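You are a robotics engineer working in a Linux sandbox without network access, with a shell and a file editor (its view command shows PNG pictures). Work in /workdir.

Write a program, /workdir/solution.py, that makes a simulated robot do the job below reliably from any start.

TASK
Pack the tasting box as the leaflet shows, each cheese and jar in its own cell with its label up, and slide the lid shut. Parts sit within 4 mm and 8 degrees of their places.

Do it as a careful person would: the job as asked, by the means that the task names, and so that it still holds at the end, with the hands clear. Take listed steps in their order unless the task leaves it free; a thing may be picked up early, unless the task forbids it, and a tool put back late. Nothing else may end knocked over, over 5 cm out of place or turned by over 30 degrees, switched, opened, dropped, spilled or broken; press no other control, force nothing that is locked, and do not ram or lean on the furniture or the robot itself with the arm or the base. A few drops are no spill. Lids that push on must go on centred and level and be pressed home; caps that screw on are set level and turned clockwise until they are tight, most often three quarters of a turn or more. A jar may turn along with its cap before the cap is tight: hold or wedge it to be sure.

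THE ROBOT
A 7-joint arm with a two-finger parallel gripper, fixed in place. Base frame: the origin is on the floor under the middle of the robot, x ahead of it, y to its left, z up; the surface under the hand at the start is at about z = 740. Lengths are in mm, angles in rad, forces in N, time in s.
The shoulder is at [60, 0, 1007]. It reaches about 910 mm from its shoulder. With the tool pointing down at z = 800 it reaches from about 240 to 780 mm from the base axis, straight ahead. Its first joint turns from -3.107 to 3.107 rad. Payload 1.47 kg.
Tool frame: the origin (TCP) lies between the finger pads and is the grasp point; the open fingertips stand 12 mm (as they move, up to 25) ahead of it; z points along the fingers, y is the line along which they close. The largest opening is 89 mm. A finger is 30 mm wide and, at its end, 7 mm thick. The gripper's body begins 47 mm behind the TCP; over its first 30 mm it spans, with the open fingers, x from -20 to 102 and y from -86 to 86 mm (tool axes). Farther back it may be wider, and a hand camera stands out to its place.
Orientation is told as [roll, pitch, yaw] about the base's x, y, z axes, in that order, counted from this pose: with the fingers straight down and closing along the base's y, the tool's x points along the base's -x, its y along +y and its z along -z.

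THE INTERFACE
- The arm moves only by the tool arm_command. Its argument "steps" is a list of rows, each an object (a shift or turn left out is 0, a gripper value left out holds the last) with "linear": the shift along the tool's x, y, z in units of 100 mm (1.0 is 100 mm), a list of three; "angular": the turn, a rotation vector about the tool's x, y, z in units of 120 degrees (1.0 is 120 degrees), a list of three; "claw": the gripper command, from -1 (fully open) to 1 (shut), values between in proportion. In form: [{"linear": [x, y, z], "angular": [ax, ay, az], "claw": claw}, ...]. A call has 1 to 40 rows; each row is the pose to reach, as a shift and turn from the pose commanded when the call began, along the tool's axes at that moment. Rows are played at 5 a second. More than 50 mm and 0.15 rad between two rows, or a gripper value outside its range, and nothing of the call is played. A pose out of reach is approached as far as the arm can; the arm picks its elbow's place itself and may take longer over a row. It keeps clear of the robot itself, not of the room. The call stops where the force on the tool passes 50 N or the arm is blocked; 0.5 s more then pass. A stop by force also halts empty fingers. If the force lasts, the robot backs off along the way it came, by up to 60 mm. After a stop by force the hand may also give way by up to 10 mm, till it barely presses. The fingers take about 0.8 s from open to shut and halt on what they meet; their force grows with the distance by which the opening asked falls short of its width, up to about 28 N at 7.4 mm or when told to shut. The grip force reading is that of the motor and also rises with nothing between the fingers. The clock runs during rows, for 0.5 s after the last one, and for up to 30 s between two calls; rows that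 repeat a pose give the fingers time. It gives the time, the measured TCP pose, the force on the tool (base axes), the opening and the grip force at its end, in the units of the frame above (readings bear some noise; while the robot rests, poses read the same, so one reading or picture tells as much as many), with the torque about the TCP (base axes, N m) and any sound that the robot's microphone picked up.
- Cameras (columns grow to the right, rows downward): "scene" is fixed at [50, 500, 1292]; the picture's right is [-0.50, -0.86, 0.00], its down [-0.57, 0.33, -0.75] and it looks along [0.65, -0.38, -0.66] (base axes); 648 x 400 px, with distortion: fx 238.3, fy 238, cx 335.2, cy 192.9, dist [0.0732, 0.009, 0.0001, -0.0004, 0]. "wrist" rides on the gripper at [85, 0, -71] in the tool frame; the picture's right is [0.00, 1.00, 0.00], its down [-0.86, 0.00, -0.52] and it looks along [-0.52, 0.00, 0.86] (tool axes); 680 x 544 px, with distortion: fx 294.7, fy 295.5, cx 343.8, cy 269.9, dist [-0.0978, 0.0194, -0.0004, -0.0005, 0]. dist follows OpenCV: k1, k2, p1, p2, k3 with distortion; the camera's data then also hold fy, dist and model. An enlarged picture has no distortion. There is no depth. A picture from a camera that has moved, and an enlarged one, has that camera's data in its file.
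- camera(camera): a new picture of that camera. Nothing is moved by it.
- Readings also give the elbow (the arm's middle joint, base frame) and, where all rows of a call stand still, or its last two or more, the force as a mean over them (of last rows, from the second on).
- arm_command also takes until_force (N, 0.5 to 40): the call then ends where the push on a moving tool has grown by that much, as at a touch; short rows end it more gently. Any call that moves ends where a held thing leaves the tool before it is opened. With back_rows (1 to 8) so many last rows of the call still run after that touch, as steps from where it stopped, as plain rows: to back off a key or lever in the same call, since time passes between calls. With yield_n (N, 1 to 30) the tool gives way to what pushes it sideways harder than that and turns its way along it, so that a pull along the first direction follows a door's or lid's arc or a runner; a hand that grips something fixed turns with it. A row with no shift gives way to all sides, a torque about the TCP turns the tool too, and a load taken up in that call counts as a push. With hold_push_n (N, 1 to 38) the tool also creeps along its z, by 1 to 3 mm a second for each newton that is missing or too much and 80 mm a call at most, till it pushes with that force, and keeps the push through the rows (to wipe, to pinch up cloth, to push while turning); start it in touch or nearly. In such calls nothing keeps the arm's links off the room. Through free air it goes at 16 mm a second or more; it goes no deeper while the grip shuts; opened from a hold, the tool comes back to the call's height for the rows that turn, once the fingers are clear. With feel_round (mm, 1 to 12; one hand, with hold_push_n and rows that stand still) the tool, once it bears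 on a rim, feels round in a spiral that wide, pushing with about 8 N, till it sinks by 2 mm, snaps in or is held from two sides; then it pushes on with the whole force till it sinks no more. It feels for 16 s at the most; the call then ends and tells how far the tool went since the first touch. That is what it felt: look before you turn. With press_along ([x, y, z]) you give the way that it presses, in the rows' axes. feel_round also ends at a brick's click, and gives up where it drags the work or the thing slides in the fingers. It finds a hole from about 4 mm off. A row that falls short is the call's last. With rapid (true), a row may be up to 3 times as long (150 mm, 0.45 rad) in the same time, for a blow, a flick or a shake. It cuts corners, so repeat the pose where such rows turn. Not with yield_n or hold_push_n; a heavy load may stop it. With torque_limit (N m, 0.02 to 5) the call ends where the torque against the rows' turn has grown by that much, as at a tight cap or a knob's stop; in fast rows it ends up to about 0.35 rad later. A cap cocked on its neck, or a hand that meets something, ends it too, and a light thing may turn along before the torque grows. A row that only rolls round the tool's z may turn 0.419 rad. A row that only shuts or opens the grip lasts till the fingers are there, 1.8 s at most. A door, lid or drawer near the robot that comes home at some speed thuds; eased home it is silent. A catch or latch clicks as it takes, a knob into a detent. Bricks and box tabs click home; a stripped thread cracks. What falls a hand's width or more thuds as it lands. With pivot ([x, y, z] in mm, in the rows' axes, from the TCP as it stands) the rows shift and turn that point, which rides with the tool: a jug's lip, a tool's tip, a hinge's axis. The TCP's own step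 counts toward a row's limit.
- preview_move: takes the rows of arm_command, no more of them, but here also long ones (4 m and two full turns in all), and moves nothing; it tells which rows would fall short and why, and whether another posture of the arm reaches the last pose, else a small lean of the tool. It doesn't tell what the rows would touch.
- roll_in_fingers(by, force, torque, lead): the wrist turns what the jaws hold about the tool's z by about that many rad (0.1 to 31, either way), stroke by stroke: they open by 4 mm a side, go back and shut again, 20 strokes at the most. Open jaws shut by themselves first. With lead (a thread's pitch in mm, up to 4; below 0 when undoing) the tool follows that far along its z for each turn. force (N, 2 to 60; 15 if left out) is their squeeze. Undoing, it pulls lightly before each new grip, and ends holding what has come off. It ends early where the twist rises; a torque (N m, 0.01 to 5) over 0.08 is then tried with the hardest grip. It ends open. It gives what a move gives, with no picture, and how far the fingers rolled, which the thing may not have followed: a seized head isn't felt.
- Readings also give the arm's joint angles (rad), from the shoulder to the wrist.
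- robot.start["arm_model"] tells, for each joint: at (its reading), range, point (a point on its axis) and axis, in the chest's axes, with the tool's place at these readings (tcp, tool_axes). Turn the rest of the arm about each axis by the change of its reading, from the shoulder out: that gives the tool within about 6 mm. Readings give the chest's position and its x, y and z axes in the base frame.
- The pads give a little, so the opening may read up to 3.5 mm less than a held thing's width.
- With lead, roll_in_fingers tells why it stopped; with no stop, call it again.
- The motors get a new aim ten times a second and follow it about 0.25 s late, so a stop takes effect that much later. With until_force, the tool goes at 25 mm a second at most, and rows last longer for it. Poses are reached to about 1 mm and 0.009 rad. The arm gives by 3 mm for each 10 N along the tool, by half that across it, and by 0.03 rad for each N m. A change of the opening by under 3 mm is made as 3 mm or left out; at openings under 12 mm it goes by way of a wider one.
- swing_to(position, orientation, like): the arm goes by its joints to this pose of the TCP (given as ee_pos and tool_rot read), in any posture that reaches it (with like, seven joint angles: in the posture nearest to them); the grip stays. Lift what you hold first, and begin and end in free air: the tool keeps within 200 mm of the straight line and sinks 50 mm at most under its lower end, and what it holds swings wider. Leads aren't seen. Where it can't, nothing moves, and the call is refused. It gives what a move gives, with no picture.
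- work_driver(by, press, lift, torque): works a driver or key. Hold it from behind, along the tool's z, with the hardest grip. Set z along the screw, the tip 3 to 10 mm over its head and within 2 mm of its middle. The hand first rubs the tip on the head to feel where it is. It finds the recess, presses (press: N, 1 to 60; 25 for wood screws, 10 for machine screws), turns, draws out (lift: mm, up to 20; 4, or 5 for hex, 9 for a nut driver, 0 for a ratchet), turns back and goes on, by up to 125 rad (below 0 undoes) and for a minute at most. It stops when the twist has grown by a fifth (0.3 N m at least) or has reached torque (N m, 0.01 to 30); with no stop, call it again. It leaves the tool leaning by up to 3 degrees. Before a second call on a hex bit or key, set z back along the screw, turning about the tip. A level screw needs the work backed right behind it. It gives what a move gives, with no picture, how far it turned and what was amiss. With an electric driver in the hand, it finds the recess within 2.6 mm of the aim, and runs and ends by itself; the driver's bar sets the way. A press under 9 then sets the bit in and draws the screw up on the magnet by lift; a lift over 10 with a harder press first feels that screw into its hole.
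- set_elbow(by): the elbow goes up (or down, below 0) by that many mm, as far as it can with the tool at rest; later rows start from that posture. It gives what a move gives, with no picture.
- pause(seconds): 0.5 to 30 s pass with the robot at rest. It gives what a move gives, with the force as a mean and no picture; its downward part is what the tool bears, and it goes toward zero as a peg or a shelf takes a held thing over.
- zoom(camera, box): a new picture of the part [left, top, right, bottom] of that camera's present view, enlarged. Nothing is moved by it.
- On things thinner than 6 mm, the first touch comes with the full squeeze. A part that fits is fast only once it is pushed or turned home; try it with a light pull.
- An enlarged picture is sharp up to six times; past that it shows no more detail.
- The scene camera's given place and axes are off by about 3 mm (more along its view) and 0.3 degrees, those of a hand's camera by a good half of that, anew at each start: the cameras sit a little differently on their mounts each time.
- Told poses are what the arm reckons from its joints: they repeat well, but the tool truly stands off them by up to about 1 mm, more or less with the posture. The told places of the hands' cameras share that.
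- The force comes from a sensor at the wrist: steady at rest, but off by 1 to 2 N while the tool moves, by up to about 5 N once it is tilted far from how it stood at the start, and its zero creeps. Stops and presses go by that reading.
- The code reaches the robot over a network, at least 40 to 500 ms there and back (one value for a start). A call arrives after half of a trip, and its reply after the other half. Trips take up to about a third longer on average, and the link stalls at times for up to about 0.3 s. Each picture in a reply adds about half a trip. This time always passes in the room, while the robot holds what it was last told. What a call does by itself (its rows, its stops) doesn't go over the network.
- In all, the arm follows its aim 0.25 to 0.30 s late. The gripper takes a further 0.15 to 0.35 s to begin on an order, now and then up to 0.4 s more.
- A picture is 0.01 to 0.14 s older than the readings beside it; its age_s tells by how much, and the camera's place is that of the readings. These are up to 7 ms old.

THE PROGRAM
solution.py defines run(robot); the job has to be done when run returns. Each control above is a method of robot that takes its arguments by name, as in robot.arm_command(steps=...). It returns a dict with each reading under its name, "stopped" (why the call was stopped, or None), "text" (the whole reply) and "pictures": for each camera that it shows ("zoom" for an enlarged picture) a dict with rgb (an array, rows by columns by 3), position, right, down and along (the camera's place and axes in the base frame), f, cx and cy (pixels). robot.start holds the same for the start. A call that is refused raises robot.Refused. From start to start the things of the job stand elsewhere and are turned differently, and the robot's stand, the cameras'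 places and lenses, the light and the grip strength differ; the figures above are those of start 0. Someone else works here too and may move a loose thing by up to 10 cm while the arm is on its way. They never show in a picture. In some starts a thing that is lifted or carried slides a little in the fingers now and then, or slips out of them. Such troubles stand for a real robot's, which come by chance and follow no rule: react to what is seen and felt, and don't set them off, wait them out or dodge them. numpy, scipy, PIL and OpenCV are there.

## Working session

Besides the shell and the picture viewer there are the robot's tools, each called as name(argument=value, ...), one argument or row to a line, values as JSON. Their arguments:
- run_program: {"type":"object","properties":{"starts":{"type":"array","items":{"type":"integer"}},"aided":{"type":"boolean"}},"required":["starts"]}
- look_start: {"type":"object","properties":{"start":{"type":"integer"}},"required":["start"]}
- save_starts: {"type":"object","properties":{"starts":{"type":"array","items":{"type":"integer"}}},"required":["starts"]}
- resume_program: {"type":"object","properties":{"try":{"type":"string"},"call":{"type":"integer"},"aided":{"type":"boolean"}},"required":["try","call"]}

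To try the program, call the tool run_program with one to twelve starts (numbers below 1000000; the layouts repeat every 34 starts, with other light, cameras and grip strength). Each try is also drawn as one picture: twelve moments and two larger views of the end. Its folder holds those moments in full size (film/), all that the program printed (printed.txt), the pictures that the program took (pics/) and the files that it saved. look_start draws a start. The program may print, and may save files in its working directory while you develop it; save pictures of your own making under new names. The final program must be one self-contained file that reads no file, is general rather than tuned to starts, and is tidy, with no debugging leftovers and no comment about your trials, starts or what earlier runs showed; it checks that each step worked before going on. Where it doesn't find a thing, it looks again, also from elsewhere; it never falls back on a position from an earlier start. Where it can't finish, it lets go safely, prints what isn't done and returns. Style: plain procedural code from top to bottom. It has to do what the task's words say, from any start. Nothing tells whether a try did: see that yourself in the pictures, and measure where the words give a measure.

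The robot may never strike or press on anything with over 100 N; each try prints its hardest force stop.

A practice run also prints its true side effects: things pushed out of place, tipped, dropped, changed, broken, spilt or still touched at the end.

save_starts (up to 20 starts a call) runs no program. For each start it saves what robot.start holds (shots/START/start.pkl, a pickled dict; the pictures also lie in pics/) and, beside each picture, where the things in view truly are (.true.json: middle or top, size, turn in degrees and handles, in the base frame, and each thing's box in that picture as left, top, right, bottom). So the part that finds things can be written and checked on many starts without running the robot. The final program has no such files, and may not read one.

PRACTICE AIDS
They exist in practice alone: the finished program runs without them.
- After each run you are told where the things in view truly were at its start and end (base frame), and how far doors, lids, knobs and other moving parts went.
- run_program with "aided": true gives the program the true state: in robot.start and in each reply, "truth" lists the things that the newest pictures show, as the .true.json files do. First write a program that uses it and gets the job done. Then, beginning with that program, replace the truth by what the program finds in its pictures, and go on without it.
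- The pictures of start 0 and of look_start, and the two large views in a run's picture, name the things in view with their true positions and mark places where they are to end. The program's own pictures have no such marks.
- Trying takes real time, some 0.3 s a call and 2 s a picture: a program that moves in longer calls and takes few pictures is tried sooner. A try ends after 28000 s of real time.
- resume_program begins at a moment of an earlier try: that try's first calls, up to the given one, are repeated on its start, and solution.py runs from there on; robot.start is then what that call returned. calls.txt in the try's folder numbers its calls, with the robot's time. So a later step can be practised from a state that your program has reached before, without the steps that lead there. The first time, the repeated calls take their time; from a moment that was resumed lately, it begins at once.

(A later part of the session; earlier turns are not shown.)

```bash
cd /workdir && wc -l dev/parts/*.py && cat dev/build.py dev/note.py
```

```text
  214 dev/parts/a_head.py
  198 dev/parts/b_move.py
  343 dev/parts/c_see.py
  192 dev/parts/d_look.py
  170 dev/parts/e_take.py
   75 dev/parts/f_box.py
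  167 dev/parts/g_pack.py
  119 dev/parts/h_lid.py
   27 dev/parts/z_run.py
 1505 total
import sys,glob
s=''.join(open(f).read() for f in sorted(glob.glob('/workdir/dev/parts/*.py')))
for f in sys.argv[1:]: s+='\n\n'+open(f).read()
open('/workdir/solution.py','w').write(s); compile(s,'s','exec')
import pickle
def note(t='',pose=None):
    r=rig['now']; print(f"[{r['clock']:.0f}]",t,'' if pose is None else (pose[:3,3].round(1).tolist(),np.degrees(Rotation.from_matrix(pose[:3,:3]).as_euler('xyz')).round(2).tolist()),'|F',*r['wrist_force'],'T',*r['wrist_torque'],'w',r['gripper_width'],r['finger_force'],(r['stopped'] or '')[:60],[l for l in r['text'].split('\n') if 'sound' in l or 'hear' in l] or '')
```

```bash
cd /workdir && cat dev/parts/a_head.py dev/parts/b_move.py
```

```text
"""Pack the tasting box as its leaflet shows and slide the lid shut.

Lengths are in mm and angles in rad. Poses are 4x4 matrices in the base frame.
A thing's own frame has its origin in the middle of its underside; +x of the box
is its low, open end and +x of the lid is its handle.
"""
import itertools

import cv2
import numpy as np
from scipy.optimize import least_squares
from scipy.spatial.transform import Rotation

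TABLE = 740.0
SHOULDER = np.array([60.0, 0.0, 1007.0])
DOWN = np.diag([-1.0, 1.0, -1.0, 1.0])  # the tool at roll = pitch = yaw = 0
FULL_OPEN = 88.8

FLOOR, WEB_TOP, SILL, GROOVE_TOP, RIM = 5.0, 35.0, 54.0, 60.3, 66.0  # heights in the box
SLOT_X, CELL_X, CELL_Y = 31.33, 62.67, 32.0
HANDLE_X = 87.5
LID_HOME = 3.5  # x of the shut lid in the box

# name: colour class, radius, height
GOODS = {
    "chilli cheese": ("red", 25.25, 40.0),
    "nettle cheese": ("green", 25.25, 40.0),
    "young cheese": ("yellow", 25.25, 40.0),
    "old cheese": ("black", 25.25, 40.0),
    "fig jar": ("purple", 21.9, 44.0),
    "mustard jar": ("white", 21.9, 44.0),
}
LABEL_RADIUS = 11.74  # of the white disc on a cheese
DIVIDERS = ("first divider", "second divider")

# The leaflet's steps: the dividers, the back row, the front row. name: x and y in the box
PLAN = {
    "first divider": (SLOT_X, 0), "second divider": (-SLOT_X, 0),
    "fig jar": (0, CELL_Y), "chilli cheese": (-CELL_X, CELL_Y), "nettle cheese": (CELL_X, CELL_Y),
    "mustard jar": (0, -CELL_Y), "young cheese": (-CELL_X, -CELL_Y), "old cheese": (CELL_X, -CELL_Y),
}

rig = {}  # the robot, its last reply and what has been learnt about its camera
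world = {}  # name: pose of each thing that has been found


# ---------------------------------------------------------------- geometry

def shift(x=0.0, y=0.0, z=0.0):
    pose = np.eye(4)
    pose[:3, 3] = x, y, z
    return pose


def turn(x=0.0, y=0.0, z=0.0):
    pose = np.eye(4)
    pose[:3, :3] = Rotation.from_rotvec([x, y, z]).as_matrix()
    return pose


def flat_pose(x, y, z, yaw):
    return shift(x, y, z) @ turn(z=yaw)


def inv(pose):
    return np.linalg.inv(pose)


def apply(pose, points):
    return np.asarray(points, float) @ pose[:3, :3].T + pose[:3, 3]


def rotvec(pose):
    return Rotation.from_matrix(pose[:3, :3]).as_rotvec()


def yaw_of(pose):
    return np.arctan2(pose[1, 0], pose[0, 0])


def tilt_of(pose):
    return np.arccos(np.clip(pose[2, 2], -1, 1))


def wrap(angle):
    return (angle + np.pi) % (2 * np.pi) - np.pi


def unit(v):
    return v / np.maximum(np.linalg.norm(v, axis=-1, keepdims=True), 1e-9)


def apart(a, b):
    return np.linalg.norm(a[:3, 3] - b[:3, 3])


def angle_between(a, b):
    return np.linalg.norm(rotvec(a @ inv(b)))


def nudged(pose, step):
    """The pose shifted and turned about its own origin, along the base's axes."""
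    moved = turn(*step[3:]) @ pose
    moved[:3, 3] = pose[:3, 3] + step[:3]
    return moved


def ramp(value, low, high):
    return np.clip((value - low) / (high - low), 0, 1)


def corners(slab):
    """A slab is (x0, x1, y0, y1, z0, z1)."""
    return np.array(list(itertools.product(slab[0:2], slab[2:4], slab[4:6])), float)


def grown(slab, by):
    return np.add(slab, [-by, by] * 3)


def slab_edges(slab):
    c = corners(slab)
    return [(c[i], c[i | bit]) for i in range(8) for bit in (1, 2, 4) if not i & bit]


def both_sides(slab):
    return [slab, (*slab[:2], -slab[3], -slab[2], *slab[4:])]


def chain(*points):
    return list(zip(points, points[1:]))


def mirrored(edges):
    return list(edges) + [(np.multiply(a, (1, -1, 1)), np.multiply(b, (1, -1, 1))) for a, b in edges]


def ray_hits(origin, rays, slabs):
    """Distance along each ray to each slab (rays by slabs), infinite for a miss."""
    bounds = np.asarray(slabs, float).reshape(-1, 3, 2) - origin[None, :, None]
    t = bounds[None] / np.where(np.abs(rays) < 1e-9, 1e-9, rays)[:, None, :, None]
    near, far = t.min(3).max(2), t.max(3).min(2)
    return np.where((near < far) & (near > 0), near, np.inf)


# ---------------------------------------------------------------- shapes

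def box_shape():
    slabs = [(-100, 100, -70, 70, 0, FLOOR), (-100, -92, -70, 70, 0, RIM), (92, 100, -70, 70, 0, SILL),
             (-92, 92, -2, 2, 0, WEB_TOP)]
    for slab in (-100, 100, 62, 70, 0, SILL), (-100, 100, 66, 70, 0, RIM), (-100, 100, 62, 70, GROOVE_TOP, RIM):
        slabs += both_sides(slab)
    edges = chain((100, 0, 0), (100, 70, 0), (-100, 70, 0), (-100, 0, 0))
    edges += chain((-100, 0, RIM), (-100, 70, RIM), (100, 70, RIM), (100, 62, RIM), (-92, 62, RIM), (-92, 0, RIM))
    edges += [((x, 70, 0), (x, 70, RIM)) for x in (-100, 100)]
    edges += [((92, 0, SILL), (92, 62, SILL)), ((100, 0, SILL), (100, 66, SILL))]
    edges += [((a, 2, WEB_TOP), (b, 2, WEB_TOP)) for a, b in ((-92, -36), (-27, 27), (36, 92))]
    return {"slabs": slabs, "colours": ["wood"] * len(slabs), "edges": mirrored(edges),
            "hull": (-100, 100, -70, 70, 0, RIM)}


def lid_shape():
    handle = (HANDLE_X - 7.6, HANDLE_X + 7.6, -59, 59, 5, 18.5)
    edges = []
    for z in 0, 5:
        edges += chain((-95.5, 0, z), (-95.5, 61, z), (-87.5, 65, z), (95.5, 65, z), (95.5, 0, z))
    return {"slabs": [(-87.5, 95.5, -65, 65, 0, 5), (-95.5, -87.5, -61.5, 61.5, 0, 5), handle],
            "colours": ["wood", "wood", "brown"], "edges": mirrored(edges) + slab_edges(handle),
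            "creases": False, "hull": (-95.5, 95.5, -65, 65, 0, 19)}


def plate_shape(slab, colour, shown_from=0):
    """A plate, known by its edges above some height."""
    edges = [(np.maximum(a, (-999, -999, shown_from)), b) for a, b in slab_edges(slab) if b[2] >= shown_from]
    return {"slabs": [slab], "colours": [colour], "edges": edges, "creases": False, "hull": slab}


def circle(radius, z, count=48):
    around = np.linspace(0, 2 * np.pi, count, endpoint=False)
    return np.column_stack([radius * np.cos(around), radius * np.sin(around), np.full(count, z)])


def round_shape(name):
    """A cheese is known by its rounded outline and its label, a jar by the outline of its cap."""
    colour, radius, height = GOODS[name]
    shape = {"hull": (-radius, radius, -radius, radius, 0, height), "colours": [colour, "light"]}
    if "jar" in name:
        profile = [(radius, height - 10.3), (radius, height - 0.9), (radius - 0.9, height)]
        shape["colours"] = ["light" if colour == "white" else colour]
    else:
        profile = [(radius - 5 + 5 * np.cos(a), z + way * 5 * np.sin(a)) for a in np.linspace(0, np.pi / 2, 4)
                   for z, way in ((5, -1), (height - 5, 1))]
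        shape["label"] = circle(LABEL_RADIUS, height)
    shape["skin"] = np.vstack([circle(*level) for level in profile])
    return shape


SHEET = turn(x=-np.radians(27.0))  # the leaflet's sheet leans back from its bottom edge
SHAPES = {name: round_shape(name) for name in GOODS}
SHAPES.update({name: plate_shape((-2, 2, -61, 61, 0, 30), "brown", 14) for name in DIVIDERS})
SHAPES.update(box=box_shape(), lid=lid_shape(), leaflet=plate_shape((-210, 210, 0, 1, 0, 297), "paper"))


def finger_tip(width):
    """How far the fingertips stand ahead of the TCP at this opening."""
    return np.sqrt(55.0 ** 2 - (width / 2 - 8.9) ** 2) - 30.0


def finger_slabs(width):
    tip, half = finger_tip(width), width / 2
    return (both_sides((-16, 16, half, half + 7.5, tip - 40, tip))
            + both_sides((-9, 9, half, half + 15, tip - 40, tip - 7.5))
            + both_sides((-18, 18, max(half - 8, 0), half + 18, tip - 56, tip - 38))
            + [(-20, 20, -half - 42, half + 42, -80, tip - 52), (-22, 22, -55, 55, -80, -46)])


# ---------------------------------------------------------------- reach and clearance

def surface_points(slab, spacing):
    axes = [np.linspace(a, b, int(np.ceil((b - a) / spacing)) + 1) for a, b in zip(slab[::2], slab[1::2])]
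    points = np.array(list(itertools.product(*axes)))
    return points[np.any((points == slab[::2]) | (points == slab[1::2]), axis=1)]


def hand_points(width):
    """Points on the hand, its camera and the wrist, in the tool frame."""
    slabs = finger_slabs(width) + [(50, 104, -28, 28, -115, -47), (-45, 45, -56, 56, -200, -75),
                                   (-55, 55, -55, 55, -300, -200)]
    return np.vstack([surface_points(slab, 8 if k < 6 else 25) for k, slab in enumerate(slabs)])


def gap_to_slab(slab, points):
    beyond = np.maximum(slab[::2] - points, points - slab[1::2])
    return np.linalg.norm(beyond.clip(0), axis=-1) + beyond.max(-1).clip(None, 0)


def gap_to(name, points, hollow=False):
    """Distance from each point to a thing, negative inside it. The box counts as solid unless told otherwise."""
    local, hull = apply(inv(world[name]), points), SHAPES[name]["hull"]
    if name in GOODS:
        return gap_to_slab(hull[2:], np.stack([np.hypot(local[..., 0], local[..., 1]), local[..., 2]], axis=-1))
    if name == "leaflet":
        return gap_to_slab((-210, 210, 0, 130, -60, 297), local)
    return np.min([gap_to_slab(slab, local) for slab in (SHAPES[name]["slabs"] if hollow else [hull])], axis=0)


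def clearance(points, skip=(), hollow=False):
    """The least distance from these points to the robot's foot and the things found so far."""
    foot = np.hypot(*(points[..., :2] - SHOULDER[:2]).T).min() - 90
    return min([foot] + [gap_to(name, points, hollow).min() for name in world if name not in skip])


def split_lean(pose):
    """A tool pose as its lean from upright (a level rotation vector) and its yaw."""
    axis = np.cross((0, 0, 1), -pose[:3, 2])
    lean = unit(axis) * np.arctan2(np.linalg.norm(axis), -pose[2, 2])
    return lean, yaw_of(turn(*-lean) @ pose @ DOWN)


def polar(pose):
    """Radius, bearing and height about the first joint; the last joint's turn; the lean seen along the bearing."""
    x, y, z = pose[:3, 3] - (SHOULDER[0], 0, 0)
    bearing = np.arctan2(y, x)
    lean, yaw = split_lean(pose)
    return np.array([np.hypot(x, y), bearing, z, wrap(yaw - bearing - np.pi), *apply(turn(z=-bearing), lean)[:2]])


def from_polar(c):
    return (shift(SHOULDER[0]) @ turn(z=c[1]) @ shift(c[0], 0, c[2]) @ turn(c[4], c[5])
            @ turn(z=c[3] + np.pi) @ DOWN)


def stretch_left(pose):
    """How much farther the wrist could get from the shoulder at this tool pose."""
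    x, y, z = apply(inv(pose), SHOULDER)
    return 648 - np.hypot(np.hypot(x, y) - 76, z + 247)


def reach_margin(pose):
    """Room to spare (mm) against full stretch, the robot's own body and the last joint's stop."""
    c = polar(pose)
    return min(stretch_left(pose) - 12, c[0] - 215, (2.7 - abs(c[3])) * 100)


def upright(x, y, z, yaw):
    return flat_pose(x, y, z, yaw) @ DOWN


def raised(pose, by):
    return shift(z=by) @ pose


def above(pose, height):
    """A tool pose this much higher, drawn in towards the robot if it is out of reach."""
    c = polar(raised(pose, height))
    while stretch_left(from_polar(c)) < 14 and c[0] > 300:
        c[0] -= 5
    return from_polar(c)


# ---------------------------------------------------------------- moving

def call(control, **arguments):
    reply = getattr(rig["robot"], control)(**arguments)
    if "ee_pos" in reply:
        rig["now"] = reply
    return reply


def tool():
    pose = shift(*rig["now"]["ee_pos"])
    pose[:3, :3] = Rotation.from_euler("xyz", rig["now"]["tool_rot"]).as_matrix()
    return pose @ DOWN


def opening():
    return float(np.clip(rig["now"]["gripper_width"], 0, FULL_OPEN))


def claw_for(width):
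    return float(np.clip(1 - 2 * width / FULL_OPEN, -1, 1))


def play(poses, width=None, **options):
    """Run through these tool poses, one per row; gives the reason if the arm was stopped.

    Rows count from the last aim rather than from the measured pose, which would make the hand hunt.
    """
    while poses:
        rows = []
        for pose in poses[:40]:
            step = inv(rig["aim"]) @ pose
            if np.linalg.norm(rotvec(step)) > 2.5:
                break
            rows.append({"linear": (step[:3, 3] / 100).tolist(), "angular": (rotvec(step) / np.radians(120)).tolist()})
            if width is not None:
                rows[-1]["claw"] = claw_for(width)
        stopped = call("arm_command", steps=rows, **options)["stopped"]
        rig["aim"], poses = poses[len(rows) - 1], poses[len(rows):]
        if not stopped and (apart(tool(), rig["aim"]) > 15 or angle_between(tool(), rig["aim"]) > 0.06):
            stopped = "fell short"
        if stopped:
            note("stop " + stopped)
            rig["aim"] = tool()
            return stopped
    return None


def between(start, goal, step):
    change = np.concatenate([goal[:3, 3] - start[:3, 3], rotvec(goal @ inv(start))])
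    count = int(np.ceil(max(np.linalg.norm(change[:3]) / step, np.linalg.norm(change[3:]) / min(0.12, step / 100), 1)))
    return [nudged(start, change * k / count) for k in range(1, count + 1)]


def route(goals, step, rest=1, **options):
    """Go straight from pose to pose, by step mm per row, and stay at the last for some rows."""
    poses = [pose for a, b in chain(rig["aim"], *goals) for pose in between(a, b, step)]
    return play(poses + [goals[-1]] * rest, **options)


def line(goal, step=25.0, rest=1, **options):
    return route([goal], step, rest, **options)


def settle(goal):
    """Go to a pose and take out what is left between the tool and it."""
    if apart(rig["aim"], goal) > 2 or angle_between(rig["aim"], goal) > 0.01:
        line(goal, 15)
    for _ in range(3):
        askew = angle_between(tool(), goal) > 0.006
        if apart(tool(), goal) < 0.45 and not askew:
            break
        rig["aim"] = tool() if askew else shift(*(tool() - rig["aim"])[:3, 3]) @ rig["aim"]
        line(goal)


def grip(width):
    call("arm_command", steps=[{"claw": claw_for(width)}] * 2)


def polar_path(stations, step):
    poses = []
    for a, b in zip(stations, stations[1:]):
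        d = b - a
        length = np.linalg.norm([d[0], d[1] * max(a[0], b[0]), d[2]])
        angle = abs(d[1] + d[3]) + np.hypot(d[4], d[5]) + abs(d[1]) * max(np.hypot(*a[4:]), np.hypot(*b[4:]))
        count = int(np.ceil(max(length / step, angle / (step * 0.003)) - 0.01))
        poses += [from_polar(a + d * k / count) for k in range(1, count + 1)]
    return poses


def travel(goal):
    """Swing to a pose in free air, by the lowest way that keeps the hand and its load clear, and come to rest."""
    start, end = polar(tool()), polar(goal)
    start[3] += 2 * np.pi * np.round((-rig["now"]["joint angles"][6] - start[3]) / (2 * np.pi))
    points, held = hand_points(opening()), rig["held"]
    if held:
        points = np.vstack([points, apply(rig["in hand"], surface_points(SHAPES[held]["hull"], 20))])
    wanted = min(14, clearance(apply(tool(), points), [held]) - 1, clearance(apply(goal, points), [held]) - 1)
    best = (-np.inf, [])
    for height, radius in itertools.product((0, 870, 910, 960, 1040, 1120), (900, 560, 470, 380, 320)):
        stations = [start, start.copy(), end.copy(), end]
        for c in stations[1:3]:
            c[0], c[2] = min(c[0], radius), max(c[2], height)
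        path = polar_path(stations, 24 if held else 42) + [goal]
        room = min(min(clearance(apply(pose, points), [held]), stretch_left(pose) + 20) for pose in path)
        if room > best[0]:
            best = (room, path)
        if room >= wanted:
            break
    rig["aim"] = tool()
    return play(best[1] + [goal] * 2)
```

```bash
cd /workdir && cat dev/parts/c_see.py
```

```text
# ---------------------------------------------------------------- pictures

def told_camera(data):
    pose = shift(*data["position"])
    axes = np.column_stack([data["right"], data["down"], data["along"]])
    pose[:3, :3] = Rotation.from_matrix(axes).as_matrix()
    return pose


def prepare(data, width):
    """A wrist picture without distortion, with its colour classes and the hand masked out."""
    rgb, centre = data["rgb"], np.array([data["cx"], data["cy"]])
    seen = np.ones(rgb.shape[:2], np.uint8)
    if "dist" in data:
        lens = np.array([[data["f"], 0, centre[0]], [0, data["fy"], centre[1]], [0, 0, 1]])
        centre = centre + 40
        ideal = np.array([[data["f"], 0, centre[0]], [0, data["f"], centre[1]], [0, 0, 1]])
        maps = cv2.initUndistortRectifyMap(lens, np.asarray(data["dist"], float), None, ideal,
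                                           (rgb.shape[1] + 80, rgb.shape[0] + 80), cv2.CV_32FC1)
        rgb = cv2.remap(rgb, *maps, cv2.INTER_CUBIC, borderMode=cv2.BORDER_REPLICATE)
        seen = cv2.remap(seen, *maps, cv2.INTER_NEAREST)
    pic = {"rgb": cv2.GaussianBlur(rgb.astype(np.float32), (0, 0), 0.7), "f": data["f"], "centre": centre,
           "told": told_camera(data), "seen": seen}
    pic["tool"] = pic["told"] @ inv(rig["mount"])
    for slab in finger_slabs(width):
        blot(pic, apply(pic["tool"], corners(grown(slab, 2))))
    pic["class"] = colour_classes(pic)
    return pic


def eye(pic):
    return pic["told"] @ rig["mount error"]


def project(pic, points, camera=None):
    local = apply(inv(eye(pic) if camera is None else camera), points)
    return local[..., :2] / np.maximum(local[..., 2:], 5.0) * pic["f"] + pic["centre"]


def blot(pic, points):
    """Mask out what a convex body with these corners covers."""
    outline = cv2.convexHull(project(pic, points).clip(-20000, 20000).astype(np.int32))
    cv2.fillConvexPoly(pic["seen"], outline, 0)


def without(pics, names):
    """Copies of the pictures in which these things are masked out."""
    copies = [dict(pic, seen=pic["seen"].copy()) for pic in pics]
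    for pic, name in itertools.product(copies, names):
        if name in world:
            pose = pic["tool"] @ rig["in hand"] if name == rig["held"] else world[name]
            blot(pic, apply(pose, corners(grown(SHAPES[name]["hull"], 3))))
    return copies


def sample(image, pixels):
    pixels = np.asarray(pixels, np.float32)
    return cv2.remap(image, pixels[..., 0], pixels[..., 1], cv2.INTER_LINEAR)


def colour_classes(pic):
    """Soft masks by hue, saturation and lightness, with the blue table as the reference."""
    log = np.log(pic["rgb"].clip(0) + 12)
    tone = np.dstack([log[..., 0] - log[..., 1], log[..., 2] - log[..., 1], log.mean(2)])
    blueness = tone[..., 1] - tone[..., 0]
    table = (blueness > 0.12) & (blueness < 0.6) & (np.abs(tone[..., :2].sum(2)) < 0.12)
    table &= (tone[..., 2] > 4.5) & (pic["seen"] > 0)
    if table.mean() > 0.04:
        rig["table tones"] = rig.get("table tones", []) + [np.median(tone[table], axis=0)]
    reference = np.median(rig.get("table tones", [(-0.13, 0.11, 5.0)]), axis=0)
    if table.mean() > 0.04:
        reference[2] = rig["table tones"][-1][2]
    u, v, light = np.moveaxis((tone - reference - (0.12, -0.12, 0)).astype(np.float32), 2, 0)
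    hue, strength = np.degrees(np.arctan2(v, u)), np.hypot(u, v)

    def band(low, high, soft):
        return ramp(hue, low - soft, low + soft) * ramp(hue, high + soft, high - soft)

    neutral = ramp(strength, 0.17, 0.11) * ramp(v - u, 0.19, 0.11)
    return {
        "table": ramp(v - u, 0.10, 0.18) * ramp(np.abs(u + v), 0.16, 0.08) * ramp(strength, 0.42, 0.32),
        "wood": band(-92, -54, 3) * ramp(strength, 0.08, 0.2) * ramp(strength, 0.75, 0.62),
        "brown": band(-54, -25, 3) * ramp(strength, 0.08, 0.24),
        "red": band(-25, 15, 5) * ramp(strength, 0.25, 0.5),
        "yellow": band(-100, -66, 3) * ramp(strength, 0.36, 0.56),
        "green": band(-165, -108, 8) * ramp(strength, 0.12, 0.32),
        "purple": band(25, 85, 10) * ramp(strength, 0.08, 0.2),
        "black": neutral * ramp(light, -0.12, -0.35),
        "white": neutral * ramp(light, 0.15, 0.35),
        "paper": neutral * ramp(light, -0.1, 0.1),
        "light": 1.8 * light,
    }


# ---------------------------------------------------------------- fitting a shape to its edges

def outline_samples(shape, origin):
    """Points and tangents on the outline of a round thing seen from origin, and on its label if that shows."""
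    skin = shape["skin"]
    ahead = unit(skin.mean(0) - origin)
    across = unit(np.cross(ahead, (0.61, 0.53, 0.59)))
    local = (skin - origin) @ np.column_stack([across, np.cross(ahead, across), ahead])
    ring = skin[cv2.convexHull((1000 * local[:, :2] / local[:, 2:]).astype(np.float32), returnPoints=False).ravel()]
    points, tangents = along_edges(chain(*ring, ring[0]), 3.0)
    normals = unit(np.cross(tangents, points - origin))
    tangents *= np.sign(np.sum(normals * (points - skin.mean(0)), axis=1))[:, None]
    sides = np.tile([0, -1], (len(points), 1))
    if "label" in shape and origin[2] > shape["hull"][5] + 0.15 * np.linalg.norm(origin):
        label = shape["label"]
        return (np.vstack([points, label]), np.vstack([tangents, unit(np.cross(label, (0, 0, 1)))]),
                np.vstack([sides, np.tile([1, -1], (len(label), 1))]))
    return points, tangents, sides


def along_edges(edges, spacing):
    points, tangents = [], []
    for a, b in np.array(edges, float):
        count = max(1, int(np.linalg.norm(b - a) / spacing))
        points += [a + (b - a) * (k + 0.5) / count for k in range(count)]
        tangents += [unit(b - a)] * count
    return np.array(points), np.array(tangents)


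def edge_samples(shape, origin):
    """Visible edge points, their tangents and the slab seen on either side (-1: background)."""
    if "skin" in shape:
        return outline_samples(shape, origin)
    if "points" not in shape:
        shape["points"], shape["tangents"] = along_edges(shape["edges"], 4.0)
    points, tangents = shape["points"], shape["tangents"]
    visible = ray_hits(origin, unit(points - origin), shape["slabs"]).min(1) > np.linalg.norm(points - origin, axis=1) - 1
    points, tangents = points[visible], tangents[visible]
    normals = unit(np.cross(tangents, points - origin))
    sides = []
    for side in -0.4, 0.4:
        hits = ray_hits(origin, unit(points + side * normals - origin), shape["slabs"])
        sides.append(np.where(np.isfinite(hits.min(1)), hits.argmin(1), -1))
    return points, tangents, np.column_stack(sides)


def match_edges(pic, shape, pose, reach, creases):
    """Look across each expected edge, up to reach mm away, for the change of colour that it should show."""
    origin = apply(inv(pose), eye(pic)[:3, 3])
    points, tangents, sides = edge_samples(shape, origin)
    names = np.array(shape["colours"] + [""])[sides]
    crease = names[:, 0] == names[:, 1]
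    pixels = project(pic, apply(pose, points))
    along = unit(project(pic, apply(pose, points + tangents)) - pixels)
    out = project(pic, apply(pose, points + unit(np.cross(tangents, points - origin)))) - pixels
    normals = along[:, ::-1] * (1, -1)
    scale = np.sum(out * normals, axis=1)
    normals, scale = normals * np.sign(scale)[:, None], np.maximum(np.abs(scale), 1e-3)
    keep = (sample(pic["seen"], pixels[None])[0] > 0) & (~crease | (creases and shape.get("creases", True)))
    if keep.sum() < 3:
        return None
    points, names, crease, pixels, normals, scale = (a[keep] for a in (points, names, crease, pixels, normals, scale))
    half = int(np.ceil(max(reach * np.median(scale), 2))) + 3
    lines = pixels[:, None] + np.arange(-half, half + 1)[None, :, None] * normals[:, None]
    rgb = sample(pic["rgb"], lines)
    slope = np.linalg.norm(rgb[:, 4:-2] - rgb[:, 2:-4], axis=2) / (rgb[:, 3:-3].mean(2) + 30)
    step = np.zeros(lines.shape[:2], np.float32)
    for colour in set(shape["colours"]):
        step += sample(pic["class"][colour], lines) * ((names[:, 0] == colour) * 1.0 - (names[:, 1] == colour))[:, None]
    change = np.clip(step[:, :-6] + step[:, 1:-5] - step[:, 5:-1] - step[:, 6:], 0, 2) / 2
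    change[crease] = 1.0
    score = np.minimum(slope, 0.3 + 0.3 * slope) * ramp(change, 0.15, 0.7)
    score *= cv2.erode(sample(pic["seen"], lines), np.ones((1, 7)))[:, 3:-3]
    offsets = np.arange(-half + 3, half - 2)
    best = np.argmax(score * (1 - 0.5 * (offsets / (half - 2)) ** 2), axis=1).clip(1, len(offsets) - 2)
    rows = np.arange(len(points))
    left, peak, right = (slope[rows, best + k] for k in (-1, 0, 1))
    offset = offsets[best] + np.clip(0.5 * (right - left) / np.maximum(2 * peak - left - right, 1e-6), -1, 1)
    found = score[rows, best] > 0.05
    telling = names[:, 0] == "light" if "label" in shape else np.ones(len(points), bool)
    return {"pic": pic, "points": points[found], "pixels": (pixels + offset[:, None] * normals)[found],
            "normals": normals[found], "scale": scale[found], "telling": telling[found], "expected": telling.sum()}


def edge_errors(match, pose, camera=None):
    missed = project(match["pic"], apply(pose, match["points"]), camera) - match["pixels"]
    return np.sum(missed * match["normals"], axis=1) / match["scale"]


ON_TABLE = np.array([30, 30, 0.02, 1e-4, 1e-4, 0.3])  # how freely a fit may shift and turn a thing
LOOSE = np.array([30, 30, 10, 0.1, 0.1, 0.3])
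STANDING = np.array([30, 30, 0.02, 1e-4, 1e-4, 1e-4])


def fit(pics, name, start, freedom, reaches=(8, 4, 2, 1.2)):
    """The pose at which the thing's edges match the pictures, and the share of them that do."""
    shape, step, matches = SHAPES[name], np.zeros(6), []
    for reach in reaches:
        matches = [match_edges(pic, shape, nudged(start, step), reach, reach < 3) for pic in pics]
        matches = [match for match in matches if match]
        if sum(len(match["points"]) for match in matches) < 8:
            return start, 0.0

        def errors(trial):
            misses = np.concatenate([edge_errors(match, nudged(start, trial)) for match in matches]) / (0.25 * reach)
            return np.concatenate([np.sign(misses) * np.sqrt(np.log1p(misses ** 2)), trial / freedom])

        step = least_squares(errors, step, x_scale=np.minimum(freedom, [1, 1, 1, 0.01, 0.01, 0.01]), max_nfev=12).x
    pose = nudged(start, step)
    good = sum(np.sum((np.abs(edge_errors(m, pose)) < 0.5 + 0.7 / m["scale"]) & m["telling"]) for m in matches)
    return pose, good / max(sum(match["expected"] for match in matches), 20)


# ---------------------------------------------------------------- finding things on the table

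CELL = 3.0  # mm per cell of a map


def map_grid(middle, half):
    steps = np.arange(-half, half + 1, CELL)
    return np.dstack(np.meshgrid(middle[0] + steps, middle[1] + steps))


def class_maps(pics, grid, colour, height):
    """For each picture, a colour class laid out on the plane at this height, NaN where not seen."""
    points = np.dstack([grid, np.full(grid.shape[:2], TABLE + height)])
    maps = []
    for pic in pics:
        pixels = project(pic, points)
        maps.append(np.where(sample(pic["seen"], pixels) > 0, sample(pic["class"][colour], pixels), np.nan))
    return np.array(maps, np.float32)


def mean_map(pics, grid, colour, height, unseen=0.0):
    maps = class_maps(pics, grid, colour, height)
    count = np.isfinite(maps).sum(0)
    return np.where(count > 0, np.nansum(maps, axis=0) / np.maximum(count, 1), unseen).astype(np.float32)


def mean_over(image, region, size, yaw=0.0):
    """At each cell, the mean of a map over region(x, y), which is turned by yaw."""
    steps = np.arange(-int(size / CELL), int(size / CELL) + 1) * CELL
    x, y = np.meshgrid(steps, steps)
    kernel = region(x * np.cos(yaw) + y * np.sin(yaw), y * np.cos(yaw) - x * np.sin(yaw)).astype(np.float32)
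    return cv2.filter2D(image, -1, kernel / kernel.sum(), borderType=cv2.BORDER_CONSTANT)


def ring(inner, outer):
    return lambda x, y: (np.hypot(x, y) >= inner) & (np.hypot(x, y) <= outer)


def patch(x0, x1, y0, y1):
    return lambda x, y: (x >= x0) & (x <= x1) & (y >= y0) & (y <= y1)


def frame(length, width, inner, outer):
    def region(x, y):
        outside = np.maximum(np.abs(x) - length / 2, np.abs(y) - width / 2)
        return (outside >= inner) & (outside <= outer)
    return region


def peaks(grid, score_at, yaws, count, spread):
    """The best few (score, x, y, yaw), at least spread apart."""
    scores = np.array([score_at(yaw) for yaw in yaws])
    best, which, found = scores.max(0), scores.argmax(0), []
    for _ in range(count):
        cell = np.unravel_index(best.argmax(), best.shape)
        found.append((best[cell], *grid[cell], yaws[which[cell]]))
        best[np.linalg.norm(grid - grid[cell], axis=2) < spread] = -9
    return found


def on_table(pics, grid, inner, outer):
    return ramp(mean_over(mean_map(pics, grid, "table", 0), ring(inner, outer), outer), 0.05, 0.25)


def box_guesses(pics, grid):
    wood = np.minimum(mean_map(pics, grid, "wood", 0, 0.5), mean_map(pics, grid, "wood", RIM, 0.5))
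    backed = on_table(pics, grid, 125, 170)

    def score(yaw):
        return backed * (mean_over(wood, frame(200, 140, -12, 0), 140, yaw)
                         - mean_over(wood, frame(200, 140, 0, 12), 140, yaw))

    return [flat_pose(x, y, TABLE, yaw + flip) for s, x, y, yaw in peaks(grid, score, np.arange(0, np.pi, 0.07), 2, 40)
            for flip in (0, np.pi) if s > 0.25]


def lid_guesses(pics, grid):
    wood, brown = mean_map(pics, grid, "wood", 16, 0.4), mean_map(pics, grid, "brown", 28, 0.2)
    backed = on_table(pics, grid, 120, 160)

    def score(yaw):
        return backed * (mean_over(wood, patch(-95, 78, -65, 65), 135, yaw)
                         - mean_over(wood, frame(191, 130, 2, 14), 135, yaw)
                         + 0.5 * mean_over(brown, patch(78, 97, -59, 59), 135, yaw))

    return [flat_pose(x, y, TABLE + lift, yaw) for s, x, y, yaw in peaks(grid, score, np.arange(0, 2 * np.pi, 0.09), 2, 40)
            for lift in (2, 13) if s > 0.5]


def divider_guesses(pics, grid):
    brown = mean_map(pics, grid, "brown", 28)
    timber = brown + mean_map(pics, grid, "wood", 28)
    backed = on_table(pics, grid, 70, 120)

    def score(yaw):
        return backed * (mean_over(brown, patch(-4, 4, -60, 60), 80, yaw)
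                         - mean_over(timber, frame(10, 122, 10, 18), 80, yaw))

    return [flat_pose(x, y, TABLE + 6, yaw) for s, x, y, yaw in peaks(grid, score, np.arange(0, np.pi, 0.06), 3, 45)
            if s > 0.15]


def leaflet_guesses(pics, grid):
    paper, table = mean_map(pics, grid, "paper", 3, 0.2), mean_map(pics, grid, "table", 3, 0.3)

    def score(yaw):
        return (mean_over(paper, patch(-210, 210, 0, 14), 240, yaw) * mean_over(table, patch(-210, 210, -18, 0), 240, yaw)
                - 0.25 * mean_over(paper, lambda x, y: patch(212, 235, -10, 14)(np.abs(x), y), 240, yaw))

    return [flat_pose(x, y, TABLE, yaw) @ SHEET for s, x, y, yaw in peaks(grid, score, np.arange(0, 2 * np.pi, 0.05), 4, 60)
            if s > 0.15]


def goods_guesses(pics, grid, name):
    colour, radius, height = GOODS[name]
    own = mean_map(pics, grid, colour, height - 3)
    score = mean_over(own, ring(14, radius - 1), 60) - 0.7 * mean_over(own, ring(radius + 12, radius + 26), 60)
    score *= on_table(pics, grid, 35, 70)
    return [shift(x, y, TABLE) for s, x, y, _ in peaks(grid, lambda yaw: score, [0], 3, 40) if s > 0.25]


def find(pics, name, middle, half):
    """Search a square of the table for a thing; gives its pose and how well it fits, or None."""
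    grid = map_grid(middle, half)
    if name in GOODS:
        guesses, freedom = goods_guesses(pics, grid, name), STANDING
    elif name in DIVIDERS:
        guesses, freedom = divider_guesses(pics, grid), ON_TABLE
    else:
        guess, freedom = {"box": (box_guesses, ON_TABLE), "lid": (lid_guesses, LOOSE),
                          "leaflet": (leaflet_guesses, ON_TABLE)}[name]
        guesses = guess(pics, grid)
    fits = [fit(pics, name, guess, freedom, (14, 8, 4, 2)) for guess in guesses]
    return max(fits, key=lambda result: result[1], default=(None, 0.0))
```

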